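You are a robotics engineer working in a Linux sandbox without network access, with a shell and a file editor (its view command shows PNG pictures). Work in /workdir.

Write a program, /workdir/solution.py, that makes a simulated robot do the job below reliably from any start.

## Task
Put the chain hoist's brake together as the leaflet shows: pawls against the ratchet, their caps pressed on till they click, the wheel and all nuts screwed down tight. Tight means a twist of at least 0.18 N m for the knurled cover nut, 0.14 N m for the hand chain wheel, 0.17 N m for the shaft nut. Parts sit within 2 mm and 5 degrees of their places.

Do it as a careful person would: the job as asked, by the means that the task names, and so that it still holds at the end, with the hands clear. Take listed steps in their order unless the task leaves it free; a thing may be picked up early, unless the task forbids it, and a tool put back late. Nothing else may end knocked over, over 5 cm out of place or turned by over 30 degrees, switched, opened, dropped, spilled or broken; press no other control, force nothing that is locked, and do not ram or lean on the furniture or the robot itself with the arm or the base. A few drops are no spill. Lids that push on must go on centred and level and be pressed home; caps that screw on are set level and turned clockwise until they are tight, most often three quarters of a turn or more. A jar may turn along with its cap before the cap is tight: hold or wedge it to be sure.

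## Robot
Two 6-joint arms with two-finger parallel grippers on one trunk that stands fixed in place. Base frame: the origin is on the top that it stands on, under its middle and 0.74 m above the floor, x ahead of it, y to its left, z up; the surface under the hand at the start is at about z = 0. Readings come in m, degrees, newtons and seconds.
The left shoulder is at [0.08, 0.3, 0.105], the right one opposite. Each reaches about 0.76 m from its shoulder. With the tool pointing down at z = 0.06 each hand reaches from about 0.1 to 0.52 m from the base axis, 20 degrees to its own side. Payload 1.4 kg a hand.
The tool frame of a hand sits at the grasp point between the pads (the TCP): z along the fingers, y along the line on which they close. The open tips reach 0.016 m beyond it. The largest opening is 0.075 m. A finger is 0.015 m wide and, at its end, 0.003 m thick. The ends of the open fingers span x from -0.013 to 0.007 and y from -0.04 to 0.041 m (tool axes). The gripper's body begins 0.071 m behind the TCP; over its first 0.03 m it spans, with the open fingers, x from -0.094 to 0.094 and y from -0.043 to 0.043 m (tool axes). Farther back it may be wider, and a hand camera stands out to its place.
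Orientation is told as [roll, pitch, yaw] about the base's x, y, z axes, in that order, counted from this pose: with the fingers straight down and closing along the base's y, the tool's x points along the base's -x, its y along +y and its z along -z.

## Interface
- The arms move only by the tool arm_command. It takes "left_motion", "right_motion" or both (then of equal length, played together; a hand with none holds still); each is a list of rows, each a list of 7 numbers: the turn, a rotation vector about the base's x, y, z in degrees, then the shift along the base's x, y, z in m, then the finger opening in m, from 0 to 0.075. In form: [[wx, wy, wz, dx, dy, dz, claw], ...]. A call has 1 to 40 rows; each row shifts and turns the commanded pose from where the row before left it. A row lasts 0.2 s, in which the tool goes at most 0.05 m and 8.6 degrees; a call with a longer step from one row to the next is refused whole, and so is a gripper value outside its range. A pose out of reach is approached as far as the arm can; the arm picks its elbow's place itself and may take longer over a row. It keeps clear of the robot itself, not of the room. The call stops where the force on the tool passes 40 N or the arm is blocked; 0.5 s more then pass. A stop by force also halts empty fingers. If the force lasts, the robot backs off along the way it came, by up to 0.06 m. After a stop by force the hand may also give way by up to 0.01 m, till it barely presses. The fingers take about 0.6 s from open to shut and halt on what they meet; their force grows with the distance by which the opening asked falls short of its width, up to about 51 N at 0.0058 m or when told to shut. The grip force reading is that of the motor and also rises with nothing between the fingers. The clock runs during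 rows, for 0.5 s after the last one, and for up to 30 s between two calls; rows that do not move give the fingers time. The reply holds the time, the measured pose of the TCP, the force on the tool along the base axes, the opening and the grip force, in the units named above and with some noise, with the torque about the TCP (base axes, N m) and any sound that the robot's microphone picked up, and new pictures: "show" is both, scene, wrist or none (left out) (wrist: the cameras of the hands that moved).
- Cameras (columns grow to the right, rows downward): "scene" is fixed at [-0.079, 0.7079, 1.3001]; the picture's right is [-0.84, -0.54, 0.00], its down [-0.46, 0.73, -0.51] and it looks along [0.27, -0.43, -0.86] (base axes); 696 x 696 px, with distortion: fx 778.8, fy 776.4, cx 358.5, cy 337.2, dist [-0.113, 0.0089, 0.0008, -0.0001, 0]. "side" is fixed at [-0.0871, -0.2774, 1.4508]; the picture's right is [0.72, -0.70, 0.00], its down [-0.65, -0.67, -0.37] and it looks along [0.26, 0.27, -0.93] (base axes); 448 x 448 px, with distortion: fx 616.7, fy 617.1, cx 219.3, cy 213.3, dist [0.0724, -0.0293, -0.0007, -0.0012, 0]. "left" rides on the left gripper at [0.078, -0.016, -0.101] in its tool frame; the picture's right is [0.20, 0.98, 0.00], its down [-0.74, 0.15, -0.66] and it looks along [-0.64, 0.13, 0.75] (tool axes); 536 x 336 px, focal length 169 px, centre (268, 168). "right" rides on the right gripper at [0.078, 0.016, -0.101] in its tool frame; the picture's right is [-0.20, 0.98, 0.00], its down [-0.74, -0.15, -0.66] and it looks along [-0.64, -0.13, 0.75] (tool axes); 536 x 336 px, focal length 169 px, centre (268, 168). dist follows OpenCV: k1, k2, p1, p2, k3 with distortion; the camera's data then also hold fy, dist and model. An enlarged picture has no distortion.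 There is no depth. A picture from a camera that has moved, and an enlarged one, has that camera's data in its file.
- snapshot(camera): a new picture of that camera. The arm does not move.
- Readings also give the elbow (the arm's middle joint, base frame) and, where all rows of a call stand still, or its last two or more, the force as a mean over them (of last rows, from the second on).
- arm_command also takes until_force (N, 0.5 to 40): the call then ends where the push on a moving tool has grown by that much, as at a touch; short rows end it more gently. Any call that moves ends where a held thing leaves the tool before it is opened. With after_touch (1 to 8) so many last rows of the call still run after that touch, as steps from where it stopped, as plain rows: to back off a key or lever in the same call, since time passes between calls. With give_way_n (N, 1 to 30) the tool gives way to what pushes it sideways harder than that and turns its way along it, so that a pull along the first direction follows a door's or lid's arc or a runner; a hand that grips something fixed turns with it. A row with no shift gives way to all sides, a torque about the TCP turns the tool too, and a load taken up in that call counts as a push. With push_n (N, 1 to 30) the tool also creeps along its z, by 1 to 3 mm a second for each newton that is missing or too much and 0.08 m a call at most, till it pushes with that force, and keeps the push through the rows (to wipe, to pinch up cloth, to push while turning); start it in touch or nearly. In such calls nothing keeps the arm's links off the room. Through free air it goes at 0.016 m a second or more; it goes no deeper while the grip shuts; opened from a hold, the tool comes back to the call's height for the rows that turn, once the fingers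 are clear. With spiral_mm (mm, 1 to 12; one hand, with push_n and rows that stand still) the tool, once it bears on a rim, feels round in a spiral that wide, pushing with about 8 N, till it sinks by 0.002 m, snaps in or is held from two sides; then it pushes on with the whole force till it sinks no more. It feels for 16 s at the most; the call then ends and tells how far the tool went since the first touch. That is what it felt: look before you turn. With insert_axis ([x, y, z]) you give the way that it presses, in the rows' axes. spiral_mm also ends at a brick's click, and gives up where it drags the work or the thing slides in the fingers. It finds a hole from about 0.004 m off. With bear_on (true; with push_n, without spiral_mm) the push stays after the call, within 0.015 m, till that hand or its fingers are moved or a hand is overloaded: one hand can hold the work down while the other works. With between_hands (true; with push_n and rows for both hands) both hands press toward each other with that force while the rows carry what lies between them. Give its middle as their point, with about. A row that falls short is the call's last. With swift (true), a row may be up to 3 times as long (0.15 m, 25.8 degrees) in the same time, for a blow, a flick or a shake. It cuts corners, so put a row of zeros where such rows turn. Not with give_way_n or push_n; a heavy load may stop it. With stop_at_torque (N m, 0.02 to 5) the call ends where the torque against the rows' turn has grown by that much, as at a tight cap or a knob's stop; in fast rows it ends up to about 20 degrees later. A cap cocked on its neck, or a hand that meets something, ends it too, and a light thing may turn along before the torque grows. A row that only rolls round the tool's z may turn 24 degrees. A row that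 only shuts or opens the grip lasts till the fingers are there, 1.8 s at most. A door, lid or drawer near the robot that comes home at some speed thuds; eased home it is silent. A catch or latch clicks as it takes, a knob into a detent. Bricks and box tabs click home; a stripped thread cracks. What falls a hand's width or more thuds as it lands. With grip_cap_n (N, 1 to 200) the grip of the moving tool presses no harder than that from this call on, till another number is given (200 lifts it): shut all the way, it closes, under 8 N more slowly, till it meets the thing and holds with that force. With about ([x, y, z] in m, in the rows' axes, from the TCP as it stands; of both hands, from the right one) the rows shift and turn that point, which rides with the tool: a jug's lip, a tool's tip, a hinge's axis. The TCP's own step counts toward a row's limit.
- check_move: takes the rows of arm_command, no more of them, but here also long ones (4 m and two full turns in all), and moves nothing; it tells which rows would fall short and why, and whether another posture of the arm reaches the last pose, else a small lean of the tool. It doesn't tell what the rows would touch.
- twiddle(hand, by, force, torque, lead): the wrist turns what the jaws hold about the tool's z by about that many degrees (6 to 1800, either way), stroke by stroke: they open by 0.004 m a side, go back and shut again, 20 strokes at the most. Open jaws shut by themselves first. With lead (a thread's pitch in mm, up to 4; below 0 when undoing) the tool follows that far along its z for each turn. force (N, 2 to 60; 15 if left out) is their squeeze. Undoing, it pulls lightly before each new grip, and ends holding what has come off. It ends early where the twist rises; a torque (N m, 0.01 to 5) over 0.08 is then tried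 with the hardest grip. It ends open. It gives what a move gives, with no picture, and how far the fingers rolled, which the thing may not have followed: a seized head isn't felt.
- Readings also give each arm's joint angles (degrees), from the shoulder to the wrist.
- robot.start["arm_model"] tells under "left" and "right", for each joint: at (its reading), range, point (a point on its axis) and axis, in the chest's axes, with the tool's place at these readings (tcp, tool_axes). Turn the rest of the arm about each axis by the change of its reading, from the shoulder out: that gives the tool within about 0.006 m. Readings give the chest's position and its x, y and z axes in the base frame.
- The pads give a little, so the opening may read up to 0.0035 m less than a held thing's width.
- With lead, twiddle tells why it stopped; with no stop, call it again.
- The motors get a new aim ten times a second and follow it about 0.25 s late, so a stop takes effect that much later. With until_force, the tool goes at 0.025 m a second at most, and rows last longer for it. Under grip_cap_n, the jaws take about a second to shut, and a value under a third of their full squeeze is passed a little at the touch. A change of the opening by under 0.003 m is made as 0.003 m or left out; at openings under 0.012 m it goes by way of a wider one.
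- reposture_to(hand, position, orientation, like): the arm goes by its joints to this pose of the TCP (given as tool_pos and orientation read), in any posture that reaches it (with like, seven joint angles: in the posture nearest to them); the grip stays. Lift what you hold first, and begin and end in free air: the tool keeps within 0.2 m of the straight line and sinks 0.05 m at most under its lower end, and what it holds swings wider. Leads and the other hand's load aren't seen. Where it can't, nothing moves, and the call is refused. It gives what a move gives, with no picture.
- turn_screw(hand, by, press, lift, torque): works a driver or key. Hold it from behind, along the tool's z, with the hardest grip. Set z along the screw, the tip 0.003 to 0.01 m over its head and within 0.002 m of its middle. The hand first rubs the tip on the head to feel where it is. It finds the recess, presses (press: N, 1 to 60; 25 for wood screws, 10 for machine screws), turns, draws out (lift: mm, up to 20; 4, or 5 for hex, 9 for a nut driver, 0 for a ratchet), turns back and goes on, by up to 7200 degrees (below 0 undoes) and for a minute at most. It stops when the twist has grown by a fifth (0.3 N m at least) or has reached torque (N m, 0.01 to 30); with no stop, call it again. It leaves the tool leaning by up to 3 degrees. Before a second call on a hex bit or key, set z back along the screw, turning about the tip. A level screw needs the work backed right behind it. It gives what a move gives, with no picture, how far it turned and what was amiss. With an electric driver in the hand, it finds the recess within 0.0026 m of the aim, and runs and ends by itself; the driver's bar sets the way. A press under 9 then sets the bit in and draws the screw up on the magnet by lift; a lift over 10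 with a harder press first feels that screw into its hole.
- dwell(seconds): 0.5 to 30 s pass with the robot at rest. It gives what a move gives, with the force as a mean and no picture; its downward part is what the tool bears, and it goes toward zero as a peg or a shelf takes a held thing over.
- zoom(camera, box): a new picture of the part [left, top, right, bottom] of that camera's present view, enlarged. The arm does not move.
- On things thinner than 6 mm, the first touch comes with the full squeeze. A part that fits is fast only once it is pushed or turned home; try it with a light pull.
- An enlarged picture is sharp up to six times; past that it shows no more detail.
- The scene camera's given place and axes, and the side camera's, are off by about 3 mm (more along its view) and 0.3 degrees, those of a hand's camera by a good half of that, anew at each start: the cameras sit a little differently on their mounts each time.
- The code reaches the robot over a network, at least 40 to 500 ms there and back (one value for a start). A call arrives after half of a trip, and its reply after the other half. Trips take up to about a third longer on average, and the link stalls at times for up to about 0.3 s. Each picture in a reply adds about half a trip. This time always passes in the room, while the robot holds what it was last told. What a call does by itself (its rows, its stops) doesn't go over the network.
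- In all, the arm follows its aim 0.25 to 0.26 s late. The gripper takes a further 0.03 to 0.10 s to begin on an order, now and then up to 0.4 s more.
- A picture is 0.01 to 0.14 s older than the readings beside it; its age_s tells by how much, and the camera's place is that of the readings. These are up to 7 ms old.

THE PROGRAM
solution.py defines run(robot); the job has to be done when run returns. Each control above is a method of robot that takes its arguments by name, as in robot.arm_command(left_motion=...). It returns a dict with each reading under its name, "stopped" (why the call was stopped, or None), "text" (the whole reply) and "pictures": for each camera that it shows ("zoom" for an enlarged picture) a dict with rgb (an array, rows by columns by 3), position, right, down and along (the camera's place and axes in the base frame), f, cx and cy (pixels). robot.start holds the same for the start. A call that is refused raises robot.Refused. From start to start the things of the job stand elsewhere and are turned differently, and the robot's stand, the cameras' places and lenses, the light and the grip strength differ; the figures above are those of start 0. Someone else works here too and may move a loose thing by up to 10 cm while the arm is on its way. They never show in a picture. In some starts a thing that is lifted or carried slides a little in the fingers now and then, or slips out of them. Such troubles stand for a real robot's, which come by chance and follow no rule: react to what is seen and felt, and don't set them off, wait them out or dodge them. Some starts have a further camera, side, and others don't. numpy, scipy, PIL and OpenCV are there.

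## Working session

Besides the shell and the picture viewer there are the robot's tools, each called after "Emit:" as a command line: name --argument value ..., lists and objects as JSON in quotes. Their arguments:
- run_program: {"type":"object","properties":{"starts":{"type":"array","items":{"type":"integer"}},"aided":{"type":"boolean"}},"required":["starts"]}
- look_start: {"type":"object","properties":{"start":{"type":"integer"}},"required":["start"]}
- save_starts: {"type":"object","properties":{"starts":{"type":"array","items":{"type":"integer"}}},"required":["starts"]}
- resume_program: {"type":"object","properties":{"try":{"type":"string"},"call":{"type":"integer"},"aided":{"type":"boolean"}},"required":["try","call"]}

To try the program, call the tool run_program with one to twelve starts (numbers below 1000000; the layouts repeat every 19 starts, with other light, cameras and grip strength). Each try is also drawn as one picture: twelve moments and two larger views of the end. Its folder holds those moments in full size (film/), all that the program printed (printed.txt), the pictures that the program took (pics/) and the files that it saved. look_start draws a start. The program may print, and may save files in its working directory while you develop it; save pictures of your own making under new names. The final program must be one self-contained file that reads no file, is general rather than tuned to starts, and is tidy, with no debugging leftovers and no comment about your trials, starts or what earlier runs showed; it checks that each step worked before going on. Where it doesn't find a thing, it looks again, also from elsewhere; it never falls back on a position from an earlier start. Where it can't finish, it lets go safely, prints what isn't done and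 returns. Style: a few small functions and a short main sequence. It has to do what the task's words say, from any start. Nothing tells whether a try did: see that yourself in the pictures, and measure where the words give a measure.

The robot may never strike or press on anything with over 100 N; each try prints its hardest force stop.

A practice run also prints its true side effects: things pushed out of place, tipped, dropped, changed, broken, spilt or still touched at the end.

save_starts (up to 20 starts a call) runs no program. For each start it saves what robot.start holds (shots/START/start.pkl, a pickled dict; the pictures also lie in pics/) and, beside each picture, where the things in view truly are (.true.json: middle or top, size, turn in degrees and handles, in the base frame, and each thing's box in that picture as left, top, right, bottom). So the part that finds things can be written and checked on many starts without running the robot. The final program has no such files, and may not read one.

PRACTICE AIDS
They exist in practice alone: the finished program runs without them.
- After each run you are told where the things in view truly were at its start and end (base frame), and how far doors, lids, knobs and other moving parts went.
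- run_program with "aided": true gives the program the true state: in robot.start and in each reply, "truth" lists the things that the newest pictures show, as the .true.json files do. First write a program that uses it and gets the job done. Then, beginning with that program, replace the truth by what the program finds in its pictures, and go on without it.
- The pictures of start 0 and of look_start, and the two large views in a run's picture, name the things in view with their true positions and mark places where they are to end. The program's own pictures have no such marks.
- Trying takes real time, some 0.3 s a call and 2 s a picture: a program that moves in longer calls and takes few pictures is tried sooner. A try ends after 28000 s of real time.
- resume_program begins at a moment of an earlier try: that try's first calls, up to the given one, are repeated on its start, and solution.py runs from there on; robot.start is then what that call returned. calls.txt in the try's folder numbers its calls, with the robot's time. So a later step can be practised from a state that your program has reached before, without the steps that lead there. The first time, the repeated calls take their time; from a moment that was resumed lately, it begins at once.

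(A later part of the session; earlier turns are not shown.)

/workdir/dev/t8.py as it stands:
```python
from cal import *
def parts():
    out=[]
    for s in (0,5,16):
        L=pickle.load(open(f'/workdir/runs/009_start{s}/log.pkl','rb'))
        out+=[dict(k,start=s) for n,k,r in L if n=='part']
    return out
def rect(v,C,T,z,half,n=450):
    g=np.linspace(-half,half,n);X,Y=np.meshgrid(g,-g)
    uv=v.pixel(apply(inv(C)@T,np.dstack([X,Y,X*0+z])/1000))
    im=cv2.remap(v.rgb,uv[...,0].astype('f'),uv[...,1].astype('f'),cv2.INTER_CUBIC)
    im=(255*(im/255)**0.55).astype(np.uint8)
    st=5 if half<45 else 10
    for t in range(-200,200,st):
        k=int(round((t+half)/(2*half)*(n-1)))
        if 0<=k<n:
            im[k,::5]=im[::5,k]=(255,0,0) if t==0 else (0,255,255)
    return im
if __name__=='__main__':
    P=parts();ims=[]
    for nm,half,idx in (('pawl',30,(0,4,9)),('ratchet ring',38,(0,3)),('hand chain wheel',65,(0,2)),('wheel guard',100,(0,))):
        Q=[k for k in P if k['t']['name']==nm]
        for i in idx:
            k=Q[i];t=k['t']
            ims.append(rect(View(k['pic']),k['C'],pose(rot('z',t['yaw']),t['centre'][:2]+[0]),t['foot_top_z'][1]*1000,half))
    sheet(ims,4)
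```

```bash
cd /workdir && ls && ls dev runs && cat dev/kin.py dev/util.py
```

```text
dev
mont.py
pics
runs
shots
solution.py
start0
tr.py
dev:
__pycache__
ba.py
cal.py
dev.txt
kin.py
kin0.py
m.py
t1.py
t10.py
t2.py
t3.py
t4.py
t5.py
t6.py
t7.py
t8.py
t9.py
util.py
vis.py

runs:
002_start0
003_start17
004_start0
004_start1
005_start1
006_start1
007_start2
008_start1
009_start0
009_start16
009_start5
import numpy as np
from scipy.spatial.transform import Rotation as Rot
DOWN=np.diag([-1.,1,-1])
SIGN={'left':1,'right':-1}
def rot(axis,deg):
    return Rot.from_euler(axis,deg,degrees=True).as_matrix()
def pose(R,p):
    T=np.eye(4);T[:3,:3]=R;T[:3,3]=p;return T
def tool_pose(p,yaw,tilt=0):
    return pose(rot('z',yaw)@rot('y',-tilt)@DOWN,p)
def read_pose(r,side):
    return pose(rot('xyz',r[side+'_orientation'])@DOWN,r[side+'_tool_pos'])
LO=np.array([-148,-88,2,-88,2,-118.]);HI=np.array([173,118,175,88,178,118.])
def fk(side,q):
    s=SIGN[side]
    P=np.array([[0.06,0.3*s,0.064],[0.08,0.3*s,0.105],[0.08,0.3*s,0.369],[0.325,0.3*s,0.429],[0.325,0.3*s,0.355],[0.325,0.3*s,0.32]])
    A=np.array([[0,0,-s],[0,1,0],[0,1,0],[0,1,0],[s,0,0],[0,0,s]],float)
    T=np.eye(4)
    for p,a,d in zip(P,A,np.array(q)-[0,0,90,90,90,0]):
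        R=Rot.from_rotvec(a*np.radians(d)).as_matrix()
        T=T@pose(R,p-R@p)
    return T@pose(DOWN,[0.281,0.3*s,0.1887])
def ik(side,T):
    s=SIGN[side];R=T[:3,:3]
    w=T[:3,3]+R@[-0.044,0,-0.1663]-[0.06,0.3*s,0.105]
    a=np.degrees(np.arctan2(w[1],w[0]))
    M=rot('z',-a)@R@DOWN
    pitch,lean,roll=Rot.from_matrix(M).as_euler('YXZ',degrees=True)
    r=np.hypot(w[0],w[1])-0.02+0.074*np.sin(np.radians(pitch)); h=w[2]+0.074*np.cos(np.radians(pitch))
    L1,L2=0.264,np.hypot(0.245,0.06);d=np.hypot(r,h)
    c=(d*d-L1*L1-L2*L2)/(2*L1*L2)
    if abs(c)>1: return None
    b=np.arccos(c)
    q2=np.degrees(np.arctan2(r,h)-np.arctan2(L2*np.sin(b),L1+L2*np.cos(b)))
    q3=np.degrees(b+np.arctan2(0.06,0.245))
    return np.array([-s*a,q2,q3,180+pitch-q2-q3,90+s*lean,s*roll])
def ok(side,T,m=0):
    q=ik(side,T)
    return q is not None and (q>=LO+m).all() and (q<=HI-m).all()
def joints(r,side):
    return np.delete(r[side+'_joint angles'],2)
if __name__=='__main__':
    import pickle
    np.set_printoptions(precision=4,suppress=True,linewidth=150)
    for s in (0,4,9):
        d=pickle.load(open(f'/workdir/shots/{s}/start.pkl','rb'))
        for side in SIGN:
            T=read_pose(d,side);print(ik(side,T)-joints(d,side),fk(side,joints(d,side))[:3,3]-T[:3,3])
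    T=tool_pose([0.3,0.1,0.1],30,20)
    for side in SIGN: print(np.abs(fk(side,ik(side,T))-T).max())
    for tilt in (0,10,20,30,45):
      for yaw in (0,90,115):
        print(tilt,yaw,end=': ')
        for r in np.arange(0.1,0.68,0.04):
            zs=[z for z in np.arange(0,0.4,0.002) if ok('left',tool_pose([0.06+r,0.3,z],yaw,tilt))]
            print(f'{r:.2f}:{max(zs)*1000 if zs else -1:.0f}',end=' ')
        print()
import numpy as np, pickle, cv2
from kin import *
np.set_printoptions(precision=4,suppress=True,linewidth=170)
def proj(p,P):
    d=np.array(P)-p['position']; x=d@p['right']/(d@p['along']); y=d@p['down']/(d@p['along'])
    if 'dist' in p:
        r2=x*x+y*y;k=1+p['dist'][0]*r2+p['dist'][1]*r2*r2
    else: k=1
    return p['cx']+p['f']*x*k,p['cy']+p.get('fy',p['f'])*y*k
class Log:
    def __init__(s,robot):
        s.robot=robot;s.last=robot.start;s.log=[('start',{},robot.start)];s.start=robot.start;s.Refused=robot.Refused
    def __getattr__(s,name):
        def f(**k):
            r=getattr(s.robot,name)(**k)
            s.log.append((name,k,r))
            if 'left_tool_pos' in r: s.last=r
            return r
        return f
    def save(s): pickle.dump(s.log,open('log.pkl','wb'))
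def rows_to(side,T0,T1,w,step=0.03,deg=7,joint=True):
    if joint:
        q0,q1=ik(side,T0),ik(side,T1)
        n=1
        while True:
            Ts=[fk(side,q0+(q1-q0)*t) for t in np.linspace(0,1,n+1)]
            rows=[[*Rot.from_matrix(b[:3,:3]@a[:3,:3].T).as_rotvec(degrees=True),*(b[:3,3]-a[:3,3]),w] for a,b in zip(Ts,Ts[1:])]
            if max(max(np.linalg.norm(r[:3])/deg,np.linalg.norm(r[3:6])/step) for r in rows)<=1: return rows
            n+=1
    rv=Rot.from_matrix(T1[:3,:3]@T0[:3,:3].T).as_rotvec(degrees=True);d=T1[:3,3]-T0[:3,3]
    n=int(max(1,np.ceil(max(np.linalg.norm(rv)/deg,np.linalg.norm(d)/step))))
    return [[*(rv/n),*(d/n),w]]*n
def go(R,side,T,w=0.075,**k):
    rows=rows_to(side,read_pose(R.last,side),T,w)
    for i in range(0,len(rows),40):
        r=R.arm_command(**{side+'_motion':rows[i:i+40]},**k)
    return r
def zoomat(R,cam,p,P,rad):
    u,v=proj(p,P); H,W=p['rgb'].shape[:2]
    h=max(H/12,rad*p['f']/np.linalg.norm(np.array(P)-p['position'])); h=min(h,H/2); w=h*W/H
    u=np.clip(u,w,W-w);v=np.clip(v,h,H-h)
    return R.zoom(camera=cam,box=[int(u-w),int(v-h),int(u+w),int(v+h)])['pictures']['zoom']
def brief(r,side):
    return f"t={r['time_s']} p={np.array(r[side+'_tool_pos'])*1000} o={r[side+'_orientation']} F={r[side+'_contact_force']} w={r[side+'_width']} g={r[side+'_finger_force']} {r['stopped']}"
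```

```bash
cd /workdir && cat dev/vis.py
```

```text
import numpy as np, cv2
from scipy.spatial.transform import Rotation as Rot
from scipy.spatial import ConvexHull
from scipy.ndimage import gaussian_filter1d
from kin import *
inv=np.linalg.inv
def apply(T,P): return P@T[:3,:3].T+T[:3,3]
def twist(x): return pose(Rot.from_rotvec(x[:3]).as_matrix(),x[3:])
def untwist(T): return np.r_[Rot.from_matrix(T[:3,:3]).as_rotvec(),T[:3,3]]
def circle(r,x=0,y=0,n=40,phase=0):
    a=np.radians(phase)+np.arange(n)*2*np.pi/n
    return np.c_[x+r*np.cos(a),y+r*np.sin(a)]
class Prism:
    """mm; outline anticlockwise, clockwise for a hole"""
    def __init__(s,xy,z0,z1,foot=True,top=True,counts=None):
        s.xy=np.array(xy,float)/1000;s.z0=z0/1000;s.z1=z1/1000;s.foot=foot;s.top=top
        e=np.roll(s.xy,-1,0)-s.xy;s.len=np.linalg.norm(e,axis=1);s.t=e/s.len[:,None];s.n=s.t[:,::-1]*[1,-1]
        s.hole=(s.xy*s.n).sum(1)@s.len<0
        k=np.maximum(1,np.round(s.len/0.002)).astype(int) if counts is None else counts[0]
        s.face=np.repeat(np.arange(len(k)),k)
        fr=np.concatenate([(np.arange(m)+0.5)/m for m in k])
        s.rim=s.xy[s.face]+e[s.face]*fr[:,None]
        s.sharp=(s.t*np.roll(s.t,1,0)).sum(1)<0.7
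        m=max(2,int((z1-z0)/1.5)) if counts is None else counts[1]
        s.counts=(k,m)
        s.zs=s.z0+(s.z1-s.z0)*(np.arange(m)+0.5)/m
        h=s.xy[::max(1,len(s.xy)//20)] if not s.sharp.any() and len(s.xy)<=40 else s.xy
        eq=ConvexHull(h).equations
        s.planes=np.vstack([np.c_[eq[:,:2],np.zeros(len(eq)),eq[:,2]],[0,0,1,-s.z1],[0,0,-1,s.z0]])
    def edges(s,eye):
        front=((eye[:2]-s.xy)*s.n).sum(1)>0
        before=np.roll(front,1)
        t=np.c_[s.t[s.face],np.zeros(len(s.face))]
        out=[]
        if s.top:
            m=front[s.face]|(eye[2]>s.z1)
            out.append((np.c_[s.rim,np.full(len(t),s.z1)][m],t[m]))
        if not s.hole:
            if s.foot:
                m=front[s.face]|(eye[2]<s.z0)
                out.append((np.c_[s.rim,np.full(len(t),s.z0)][m],t[m]))
            for v in s.xy[(front!=before)|(s.sharp&front)]:
                out.append((np.c_[np.tile(v,(len(s.zs),1)),s.zs],np.tile([0,0,1.],(len(s.zs),1))))
        return np.vstack([o[0] for o in out]),np.vstack([o[1] for o in out])
def hidden(P,eye,planes,grow):
    a=P@planes[:,:3].T+planes[:,3]-grow;b=planes[:,:3]@eye+planes[:,3]-grow
    with np.errstate(divide='ignore',invalid='ignore'):
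        t=a/(a-b)
    enter=np.where(a>0,np.where(b>0,np.inf,t),0).max(1)
    leave=np.where((a<=0)&(b>0),t,1).min(1)
    return enter<leave
def cam_pose(p): return pose(np.c_[p['right'],p['down'],p['along']],p['position'])
def outline(model,eye,blockers=()):
    Ps,Ts,I=[],[],[]
    for i,s in enumerate(model):
        P,t=s.edges(eye);Ps.append(P);Ts.append(t);I.append(np.full(len(P),i))
    P,t,I=np.vstack(Ps),np.vstack(Ts),np.concatenate(I)
    seen=np.ones(len(P),bool)
    for i,s in enumerate(model):
        if not s.hole: seen&=(I==i)|~hidden(P,eye,s.planes,-0.0003)
    for T,planes,grow in blockers:
        seen&=~hidden(apply(inv(T),P),apply(inv(T),eye),planes,grow)
    return P[seen],t[seen],I[seen]
class View:
    def __init__(s,p):
        rgb=p['rgb'];s.K=np.array([[p['f'],0,p['cx']],[0,p.get('fy',p['f']),p['cy']],[0,0,1.]])
        if 'dist' in p: rgb=cv2.undistort(rgb,s.K,np.array(p['dist']))
        s.rgb=rgb;s.T=cam_pose(p)
        s.im=np.log(cv2.GaussianBlur(rgb.astype('f'),(0,0),0.7)+25)
        s.size=np.array(rgb.shape[1::-1])
    def pixel(s,C):
        return C[...,:2]/C[...,2:]*s.K.diagonal()[:2]+s.K[:2,2]-0.5
    def sample(s,uv):
        return cv2.remap(s.im,uv[...,0].astype('f'),uv[...,1].astype('f'),cv2.INTER_LINEAR,borderMode=cv2.BORDER_REPLICATE)
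def image_edges(view,T,P,t):
    C=apply(T,P);ok=C[:,2]>0.02
    uv=view.pixel(C);d=view.pixel(C+1e-4*t@T[:3,:3].T)-uv
    ln=np.linalg.norm(d,axis=1);d/=ln[:,None]+1e-12
    ok&=(uv>2).all(1)&(uv<view.size-3).all(1)
    return uv,d,C,ok,np.minimum(1,ln/1e-4*C[:,2]/view.K[0,0])
def edge_strength(view,uv,d,offs):
    n=d[:,::-1]*[1,-1]
    g=uv[:,None]+n[:,None]*offs[:,None]
    prof=sum(view.sample(g+k*d[:,None]) for k in (-1.5,0,1.5))/3
    gr=np.linalg.norm(np.gradient(prof,offs,axis=1),axis=2)
    return gr
def candidates(view,uv,d,reach,keep=4):
    step=max(0.5,reach/24)
    offs=np.arange(-int(reach/step)-2,int(reach/step)+3)*step
    g=edge_strength(view,uv,d,offs)
    l,m,r=g[:,:-2],g[:,1:-1],g[:,2:]
    at=offs[1:-1]+step*np.clip(0.5*(l-r)/np.minimum(l-2*m+r,-1e-9),-.5,.5)
    w=((m>=l)&(m>r))*m*m/(m*m+0.04**2)*np.sqrt(m/g.max(1,keepdims=True).clip(1e-6))
    top=np.argsort(-w,1)[:,:keep]
    return np.take_along_axis(at,top,1),np.take_along_axis(w,top,1)
def linearise(model,views,T,sg,blockers):
    rows=[]
    for v,Cw in views:
        P,t,I=outline(model,apply(inv(T),Cw[:3,3]),[(inv(T)@B,pl,g) for B,pl,g in blockers])
        M=inv(Cw)@T
        uv,d,C,ok,fs=image_edges(v,M,P,t)
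        if ok.sum()<5: continue
        uv,d,C,Q,fs=uv[ok],d[ok],C[ok],P[ok],fs[ok]
        spx=max(0.6,sg*v.K[0,0]/np.median(C[:,2])/1000)
        at,w=candidates(v,uv,d,3*spx+1)
        n=d[:,::-1]*[1,-1]
        g=np.c_[n,-(n*C[:,:2]).sum(1)/C[:,2]]*v.K[0,0]/C[:,2:]@M[:3,:3]/spx
        rows.append((np.c_[np.cross(Q,g),g],at/spx,w,fs,Q,I[ok]))
    return [np.concatenate(c) for c in zip(*rows)]
def settle(J,at,w,fs,A0,b0,rounds=12):
    x=np.zeros(J.shape[1])
    for _ in range(rounds):
        p=w*np.exp(-0.5*(at-(J@x)[:,None])**2);tot=p.sum(1)
        k=fs*tot/(tot+0.3)/4
        A=A0+J.T@(J*k[:,None])
        x=np.linalg.solve(A,b0+J.T@(k*(p*at).sum(1)/(tot+1e-9)))
    return x,A,p.max(1)@fs/fs.sum()
def fit(model,views,T0,prior,sigmas=(3,2,1.2,0.8,0.5,0.35,0.25),blockers=(),start=None):
    """views: (view, camera pose in the frame of T0). sigmas in mm. prior: sd of rotation (rad) and shift (m) in the object frame"""
    T=T0.copy() if start is None else start.copy()
    A0=np.diag(1/np.array(prior)**2)
    for sg in sigmas:
        L=linearise(model,views,T,sg,blockers)
        if not L: return T,0,0,A0
        x,A,score=settle(*L[:4],A0,-A0@untwist(inv(T0)@T))
        T=T@twist(x)
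    return T,score,L[3].sum(),A
def draw(view,M,model,blockers=(),k=2,col=(0,255,0),im=None):
    if im is None: im=cv2.resize((255*(view.rgb/255)**0.7).astype(np.uint8),None,fx=k,fy=k,interpolation=cv2.INTER_CUBIC)
    P,t,_=outline(model,inv(M)[:3,3],blockers)
    uv,d,C,ok,fs=image_edges(view,M,P,t)
    for u,v in (uv[ok]+0.5)*k-0.5: cv2.circle(im,(int(u*8),int(v*8)),6,col,-1,cv2.LINE_AA,3)
    return im
def sheet(ims,cols,f='/tmp/a.png'):
    H=max(i.shape[0] for i in ims);W=max(i.shape[1] for i in ims)
    ims=[np.pad(i,((0,H-i.shape[0]),(0,W-i.shape[1]),(0,0))) for i in ims]
    while len(ims)%cols: ims.append(ims[0]*0)
    cv2.imwrite(f,np.vstack([np.hstack(ims[i:i+cols]) for i in range(0,len(ims),cols)])[...,::-1])
def edge_field(view,blur):
    gx=cv2.Sobel(view.im,cv2.CV_32F,1,0,scale=1/8);gy=cv2.Sobel(view.im,cv2.CV_32F,0,1,scale=1/8)
    xx,yy,xy=(gx*gx).sum(2),(gy*gy).sum(2),(gx*gy).sum(2)
    f=np.dstack([xx-yy,2*xy])/(xx+yy+0.06**2)[...,None]
    return cv2.GaussianBlur(f,(0,0),blur)
def rank(model,view,C,Ts,blur,blockers=(),most=400):
    T=Ts[0]
    P,t,_=outline(model,apply(inv(T),C[:3,3]),[(inv(T)@B,pl,g) for B,pl,g in blockers])
    k=max(1,len(P)//most);P,t=P[::k],t[::k]
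    f=edge_field(view,blur)
    M=inv(C)@Ts
    Q=P@M[:,:3,:3].transpose(0,2,1)+M[:,None,:3,3]
    uv=view.pixel(Q);d=view.pixel(Q+1e-4*t@M[:,:3,:3].transpose(0,2,1))-uv
    d/=np.linalg.norm(d,axis=2,keepdims=True)+1e-12
    s=cv2.remap(f,uv[...,0].astype('f'),uv[...,1].astype('f'),cv2.INTER_LINEAR)
    return -(s[...,0]*(d[...,0]**2-d[...,1]**2)+s[...,1]*2*d[...,0]*d[...,1]).mean(1)
def finger_solids(w):
    out=[]
    for s in (1,-1):
        V=[(x,s*(w*500+y),z) for x,z,ys in [(7,14,(0,3)),(-5,14,(0,3)),(7,-20,(0,8)),(-32,-20,(0,8)),(7,-65,(0,27)),(-66,-60,(0,27)),(7,-82,(0,27)),(-66,-82,(0,27))] for y in ys]
        out.append(np.array(V)/1000)
    out.append(np.array([(x,y,z) for x in(-96,10) for y in (-w*500-27,w*500+27) for z in (-64,-100)])/1000)
    return [ConvexHull(V).equations for V in out]

def twists(X):
    T=np.tile(np.eye(4),(len(X),1,1));T[:,:3,:3]=Rot.from_rotvec(X[:,:3]).as_matrix();T[:,:3,3]=X[:,3:];return T
def search(model,view,C,T0,pivot,spread,blockers=(),rng=np.random.default_rng(0),blurs=(3,2,1.3),keep=30,n=3000):
    X=rng.normal(size=(n,6))*spread;X[0]=0
    for k,blur in enumerate(blurs):
        Ts=pivot@twists(X)@inv(pivot)@T0
        top=np.argsort(-rank(model,view,C,Ts,blur,blockers))[:keep]
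        X=np.repeat(X[top],n//keep,0)
        X=X+rng.normal(size=X.shape)*spread*0.35/(k+1)
    return Ts[top]
```

```bash
cd /workdir && cat dev/cal.py && cat solution.py && cat dev/t9.py && cat tr.py
```

```text
from util import *
from vis import *
def hull(*c):
    P=np.vstack(c);return P[ConvexHull(P).vertices]
def hoist_model(z=76):
    m=[Prism(hull(circle(63.9,n=48),circle(15.9,0,70,24),circle(15.9,0,-70,24)),z-5,z)]
    m+=[Prism(circle(6.9),z,z+30,top=False),Prism(circle(6.4),z+30,z+59,False),Prism(circle(4.9),z+59,z+71.5)]
    for s in (1,-1):
        m+=[Prism(circle(7,0,s*70),z,z+76.1),Prism(circle(3.9,0,s*70),z+76.1,z+86.6)]
        m+=[Prism(circle(7,s*47),z,z+8),Prism(circle(3.9,s*47),z+8,z+16.7),Prism(circle(2.9,s*47),z+16.7,z+23),Prism(circle(2.4,s*44.56,s*24.97),z,z+13.3)]
    return m
HOIST=hoist_model()
def az(side,P): return np.degrees(np.arctan2(P[1]-0.3*SIGN[side],P[0]-0.06))
class Cal:
    def __init__(s,side,start):
        s.side=side;s.x=np.zeros(15)
        s.P=np.diag(np.r_[1,1,2,5,4,2,[0.015]*3,[0.003]*3,[0.002]*3]**2)
        s.he=inv(read_pose(start,side))@cam_pose(start['pictures'][side])
    def tool(s,q,x=None):
        x=s.x if x is None else x
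        T=fk(s.side,q+x[:6]);T[:3,3]+=x[6:9];return T
    def cam(s,q,x=None):
        x=s.x if x is None else x
        return s.tool(q,x)@twist(x[9:])@s.he
    def update(s,q,C,sd):
        x=s.x.copy();sc=np.sqrt(np.diag(s.P))*1e-3
        for _ in range(4):
            h=lambda x:untwist(inv(C)@s.cam(q,x))
            e=h(x);J=np.array([(h(x+d)-e)/k for d,k in zip(np.diag(sc),sc)]).T
            K=s.P@J.T@inv(J@s.P@J.T+np.diag(np.array(sd)**2))
            x=s.x-K@(e+J@(s.x-x))
        s.x=x;s.P=s.P-K@J@s.P
    def reading(s,T):
        T=T.copy();T[:3,3]-=s.x[6:9];q=ik(s.side,T)
        if q is None: return None
        q=q-s.x[:6]
        return fk(s.side,q) if (q>LO+1).all() and (q<HI-1).all() else None
def qread(r,side): return ik(side,read_pose(r,side))
def zoomcam(R,side,p,C,P,rad):
    q=dict(p,position=C[:3,3],right=C[:3,0],down=C[:3,1],along=C[:3,2])
    return zoomat(R,side,q,P,rad)
def find_hoist_scene(R):
    r=R.snapshot(camera='scene');p=r['pictures']['scene']
    g=np.mgrid[0.1:0.6:0.004,-0.35:0.4:0.004].reshape(2,-1).T
    G=np.c_[g,np.full(len(g),0.06)]
    u,v=proj(p,G); u=np.clip(u.astype(int),0,695); v=np.clip(v.astype(int),0,695)
    c=p['rgb'][v,u].astype(float)
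    m=((c[:,0]>1.6*c[:,1])&(c[:,0]>2.3*c[:,2])&(c[:,0]>60)).reshape(125,-1).astype(np.float32)
    sc=cv2.GaussianBlur(m,(0,0),9); P=G[np.argmax(sc)]
    z=View(zoomat(R,'scene',p,P+[0,0,0.03],0.125))
    best=None
    for yaw in (-60,-30,0,30,60,90):
        H=pose(rot('z',yaw),[P[0],P[1],0])
        for T in search(HOIST,z,z.T,H,H,np.array([0,0,.2,.012,.012,0]),blurs=(7,4,2),n=900)[:2]:
            c=fit(HOIST,[(z,z.T)],T,[.003,.003,.1,.02,.02,.002],(2.5,1.2,.6))
            if best is None or c[1]>best[1]: best=c
    T=best[0];yaw=np.degrees(np.arctan2(T[1,0],T[0,0]))
    p3=apply(T,np.array([0,0,.09]))
    print('hoist',p3.round(4),round(yaw,1),round(best[1],2))
    return pose(rot('z',yaw),[p3[0],p3[1],0])
def look_hoist(R,cal,H,wide):
    side=cal.side;r=R.snapshot(camera=side);p=r['pictures'][side];q=qread(R.last,side)
    C=cal.cam(q);Tt=cal.tool(q);v=View(p);bl=[(Tt,pl,0.003) for pl in finger_solids(R.last[side+'_width'])]
    Ts=search(HOIST,v,C,H,Tt,np.array([.06,.06,.06,.01,.01,.01])*wide,bl)
    T=max((fit(HOIST,[(v,C)],T,[.1]*3+[.02]*3,(2.5,1.5,0.8),bl) for T in Ts[:12:4]),key=lambda c:c[1])[0]
    z=View(zoomcam(R,side,p,C,apply(T,np.array([0,0,.11])),0.075))
    T,sc,n,_=fit(HOIST,[(v,C),(z,C)],T,[.1]*3+[.02]*3,(1,.6,.4,.3),bl)
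    C2=H@inv(T)@C;e=untwist(inv(C)@C2)
    print(side,round(sc,2),np.degrees(e[:3]).round(2),(e[3:]*1000).round(1),file=LOG)
    R.log.append(('hoistfit',dict(side=side,q=q,C=inv(H)@C2,score=sc,H=H),{}))
    if sc>0.45: cal.update(q,C2,[.002]*3+[.0005]*3)
LOG=open('dev.txt','w')
import sys; sys.path.insert(0,'/workdir/dev')
from cal import *
def run(robot):
    R=Log(robot)
    for side in SIGN: go(R,side,tool_pose([0.09,0.63*SIGN[side],0.14],85*SIGN[side]))
    H=find_hoist_scene(R);Hp=H[:3,3]
    for side in ('left','right'):
        s=SIGN[side];cal=Cal(side,robot.start)
        go(R,side,tool_pose([0.33,0.3*s,0.26],0,30))
        wide=1
        for dy,tilt,z,back in [(0,30,.21,0.08),(25,30,.2,0.06),(-25,30,.2,0.06),(45,25,.2,0.04),(-45,25,.2,0.04),(0,20,.2,0.05)]:
            a=az(side,Hp)+dy
            back+=max(0,np.hypot(Hp[0]-.06,Hp[1]-.3*s)-0.48)
            T=cal.reading(tool_pose(Hp+[0,0,z]-back*np.array([np.cos(np.radians(a)),np.sin(np.radians(a)),0]),a,tilt))
            if T is None: continue
            go(R,side,T);look_hoist(R,cal,H,wide);wide=0.4
        print(side,cal.x*np.r_[[1]*6,[1000]*3,[57]*3,[1000]*3],file=LOG)
        go(R,side,tool_pose([0.3,0.3*s,0.23],0,25))
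        for t in robot.start['truth']:
            P=np.array(t['centre'])
            if 'rest' in t['name'] or (side=='left')!=(t['foot_top_z'][0]>0.01): continue
            for dy,tl,up in ((0,15,0.02),(50,25,0.03),(-50,20,0.03)):
                a=az(side,P)+dy;u=np.array([np.cos(np.radians(a)),np.sin(np.radians(a)),0])
                if np.hypot(P[0]-.06,P[1]-.3*s)>0.46: tl=35
                Q=P*[1,1,0]+[0,0,t['foot_top_z'][1]+up+0.016]-u*0.03
                if np.linalg.norm((Q-0.13*u-Hp)[:2])<0.15 or np.linalg.norm((Q-Hp)[:2])<0.16 or np.linalg.norm((Q-0.13*u)[:2])<0.1 or np.linalg.norm((Q-0.13*u)[:2]-[.06,.3*s])<0.09: continue
                T=cal.reading(tool_pose(Q,a,tl));T2=cal.reading(tool_pose(Q+[0,0,.05],a,tl))
                if T is None or T2 is None: continue
                go(R,side,T2)
                r=go(R,side,T);C=cal.cam(qread(r,side))
                z=zoomcam(R,side,robot.start['pictures'][side],C,P,0.014+0.45*max(t['size']))
                R.log.append(('part',dict(side=side,q=qread(r,side),C=C,tool=cal.tool(qread(r,side)),t=t,pic=z),{}))
                go(R,side,T2)
        go(R,side,tool_pose([0.25,0.4*s,0.2],30*s,25))
        go(R,side,tool_pose([0.09,0.63*s,0.14],85*s))
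    R.save();LOG.flush()
from t8 import *
from ba import *
import sys
def hole(r,z,x=0,y=0): return Prism(circle(r,x,y)[::-1],z-1,z)
def ring(G):
    return [Prism(circle(G['r']),0,G['h']),hole(G['b'],G['h'])]
def hub(G):
    return [Prism(circle(G['r']),0,G['h']),Prism(circle(G['r2']),G['h'],G['h2']),hole(G['b'],G['h3'])]
def ratchet(G):
    n=24;xy=np.stack([circle(G['r'],n=n,phase=0),circle(G['ri'],n=n,phase=G['ph'])],1)[:,::-1].reshape(-1,2)
    return [Prism(xy,0,G['h']),hole(G['b'],G['h'])]
def pawl(G):
    a=np.radians(np.linspace(G['a0'],360+G['a1'],30))
    xy=np.vstack([G['r']*np.c_[np.cos(a),np.sin(a)],[G['cx'],G['cy']],[G['tx'],G['ty']]])
    return [Prism(xy,0,G['h']),hole(G['b'],G['h'])]
def cap(G): return [Prism(circle(G['r']),0,G['h1']),Prism(circle(G['r2']),G['h']-0.1,G['h'],False)]
def nut(G): return [Prism(circle(G['r'],n=6,phase=30),0,G['h']),hole(G['b'],G['h'])]
def box(x,y,y0=0): return [(x,y0-y),(x,y0+y),(-x,y0+y),(-x,y0-y)]
def guard(G): return [Prism(box(G['x'],G['y']),G['h1'],G['h']),Prism(box(G['x2'],G['y']),0,G['h1'],top=False),hole(G['b'],G['h'],70),hole(G['b'],G['h'],-70)]
def wheel(G): return [Prism(circle(G['r'],n=6,phase=30),G['h1'],G['h']),hole(G['b'],G['h']),Prism(circle(G['R'],n=60),G['h1']-G['t'],G['h1'])]
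SPEC={'brake hub':(hub,dict(r=26,h=5,r2=11,h2=17,h3=18,b=7.4),['r']),'friction disc':(ring,dict(r=26,h=3,b=11.4),['r']),'bronze bush':(ring,dict(r=15.5,h=6,b=11.4),['r']),
'ratchet ring':(ratchet,dict(r=29,ri=26,ph=0.01,h=6,b=16),['r']),'check washer':(ring,dict(r=13,h=4,b=5.4),['r']),
'pawl':(pawl,dict(r=8.5,a0=55,a1=-44,cx=20.7,cy=5.6,tx=23.6,ty=25,h=8,b=4.3),['h','tx']),'pawl cap':(cap,dict(r=7.5,h1=10.5,r2=6.2,h=12),['r']),
'knurled cover nut':(ring,dict(r=13.1,h=13,b=4.2),['h']),'shaft nut':(nut,dict(r=13.86,h=11,b=5.2),['r']),
'wheel guard':(guard,dict(x=88,y=27,h1=14.5,h=17,x2=60,b=4.5),[]),'hand chain wheel':(wheel,dict(r=18.5,h1=25,h=39,b=7.2,R=52,t=3),['R'])}
if __name__=='__main__':
  P=parts();ims=[];out=[]
  for nm,(build,G,fixed) in SPEC.items():
    if len(sys.argv)>1 and nm not in sys.argv[1:]: continue
    obs=[];M=build(G)
    for k in P:
        t=k['t']
        if t['name']!=nm: continue
        v=View(k['pic']);C=k['C'].copy();C[2,3]+=0.007
        T0=pose(rot('z',t['yaw']),t['centre'][:2]+[round(t['foot_top_z'][0],3)])
        if nm=='pawl': T0=T0@pose(np.eye(3),[-.0075,-.0082,0])
        tool=k['tool'].copy();tool[2,3]+=0.007
        bl=[(tool,pl,0.003) for pl in finger_solids(0.075)]
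        sc=v.K[0,0]/np.linalg.norm(C[:3,3]-T0[:3,3])/1000
        yw=0.12 if nm=='ratchet ring' else 0.02
        try:
            Ts=search(M,v,C,T0,T0,np.array([.005,.005,yw,.006,.006,.002]),bl,blurs=(2*sc,1*sc,.5*sc),n=1500)
            T,s,n,_=max((fit(M,[(v,C)],T,[.02,.02,.1,.01,.01,.005],(1.5,1,.6,.4),bl) for T in Ts[:12:3]),key=lambda c:c[1])
        except Exception as e: continue
        obs.append(dict(views=[(v,C)],T=T,T0=T0,prior=[.01,.01,.2,.02,.02,.01],bl=bl,k=k,s=s))
    print(nm,np.round([o['s'] for o in obs],2))
    top=max(o['s'] for o in obs);obs=[o for o in obs if o['s']>0.55*top]
    G=ba(build,G,[k for k in G if k not in fixed],obs,sigmas=(1.2,.8,.5,.3,.2,.15,.15),gprior=2)
    for o in obs: out.append((o['k']['start'],o['k']['side'],o['k']['q'],nm,o['T0'],inv(o['T'])@o['views'][0][1]))
    o=obs[len(obs)//2];v,C=o['views'][0];ims.append(draw(v,inv(C)@o['T'],build(G),k=1))
    print('   dz',np.round([(o['T'][2,3]-o['T0'][2,3])*1000 for o in obs],1))
  pickle.dump(out,open('/tmp/partobs.pkl','wb'))
  sheet(ims,3)
import json,glob
for s in range(19):
    T={}
    L=[]
    for f in glob.glob(f'shots/{s}/pics/*.true.json'):
        for t in json.load(open(f))['things']:
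            k=(t['name'],tuple(t['centre']))
            T[k]=t
    print(s, ' | '.join(f"{t['name'][:9]} {t['centre'][0]:.3f},{t['centre'][1]:.3f},{t['yaw']:.0f}" for k,t in sorted(T.items()) if t['name'] not in ('brake hub','friction disc','bronze bush','ratchet ring','check washer')))
```

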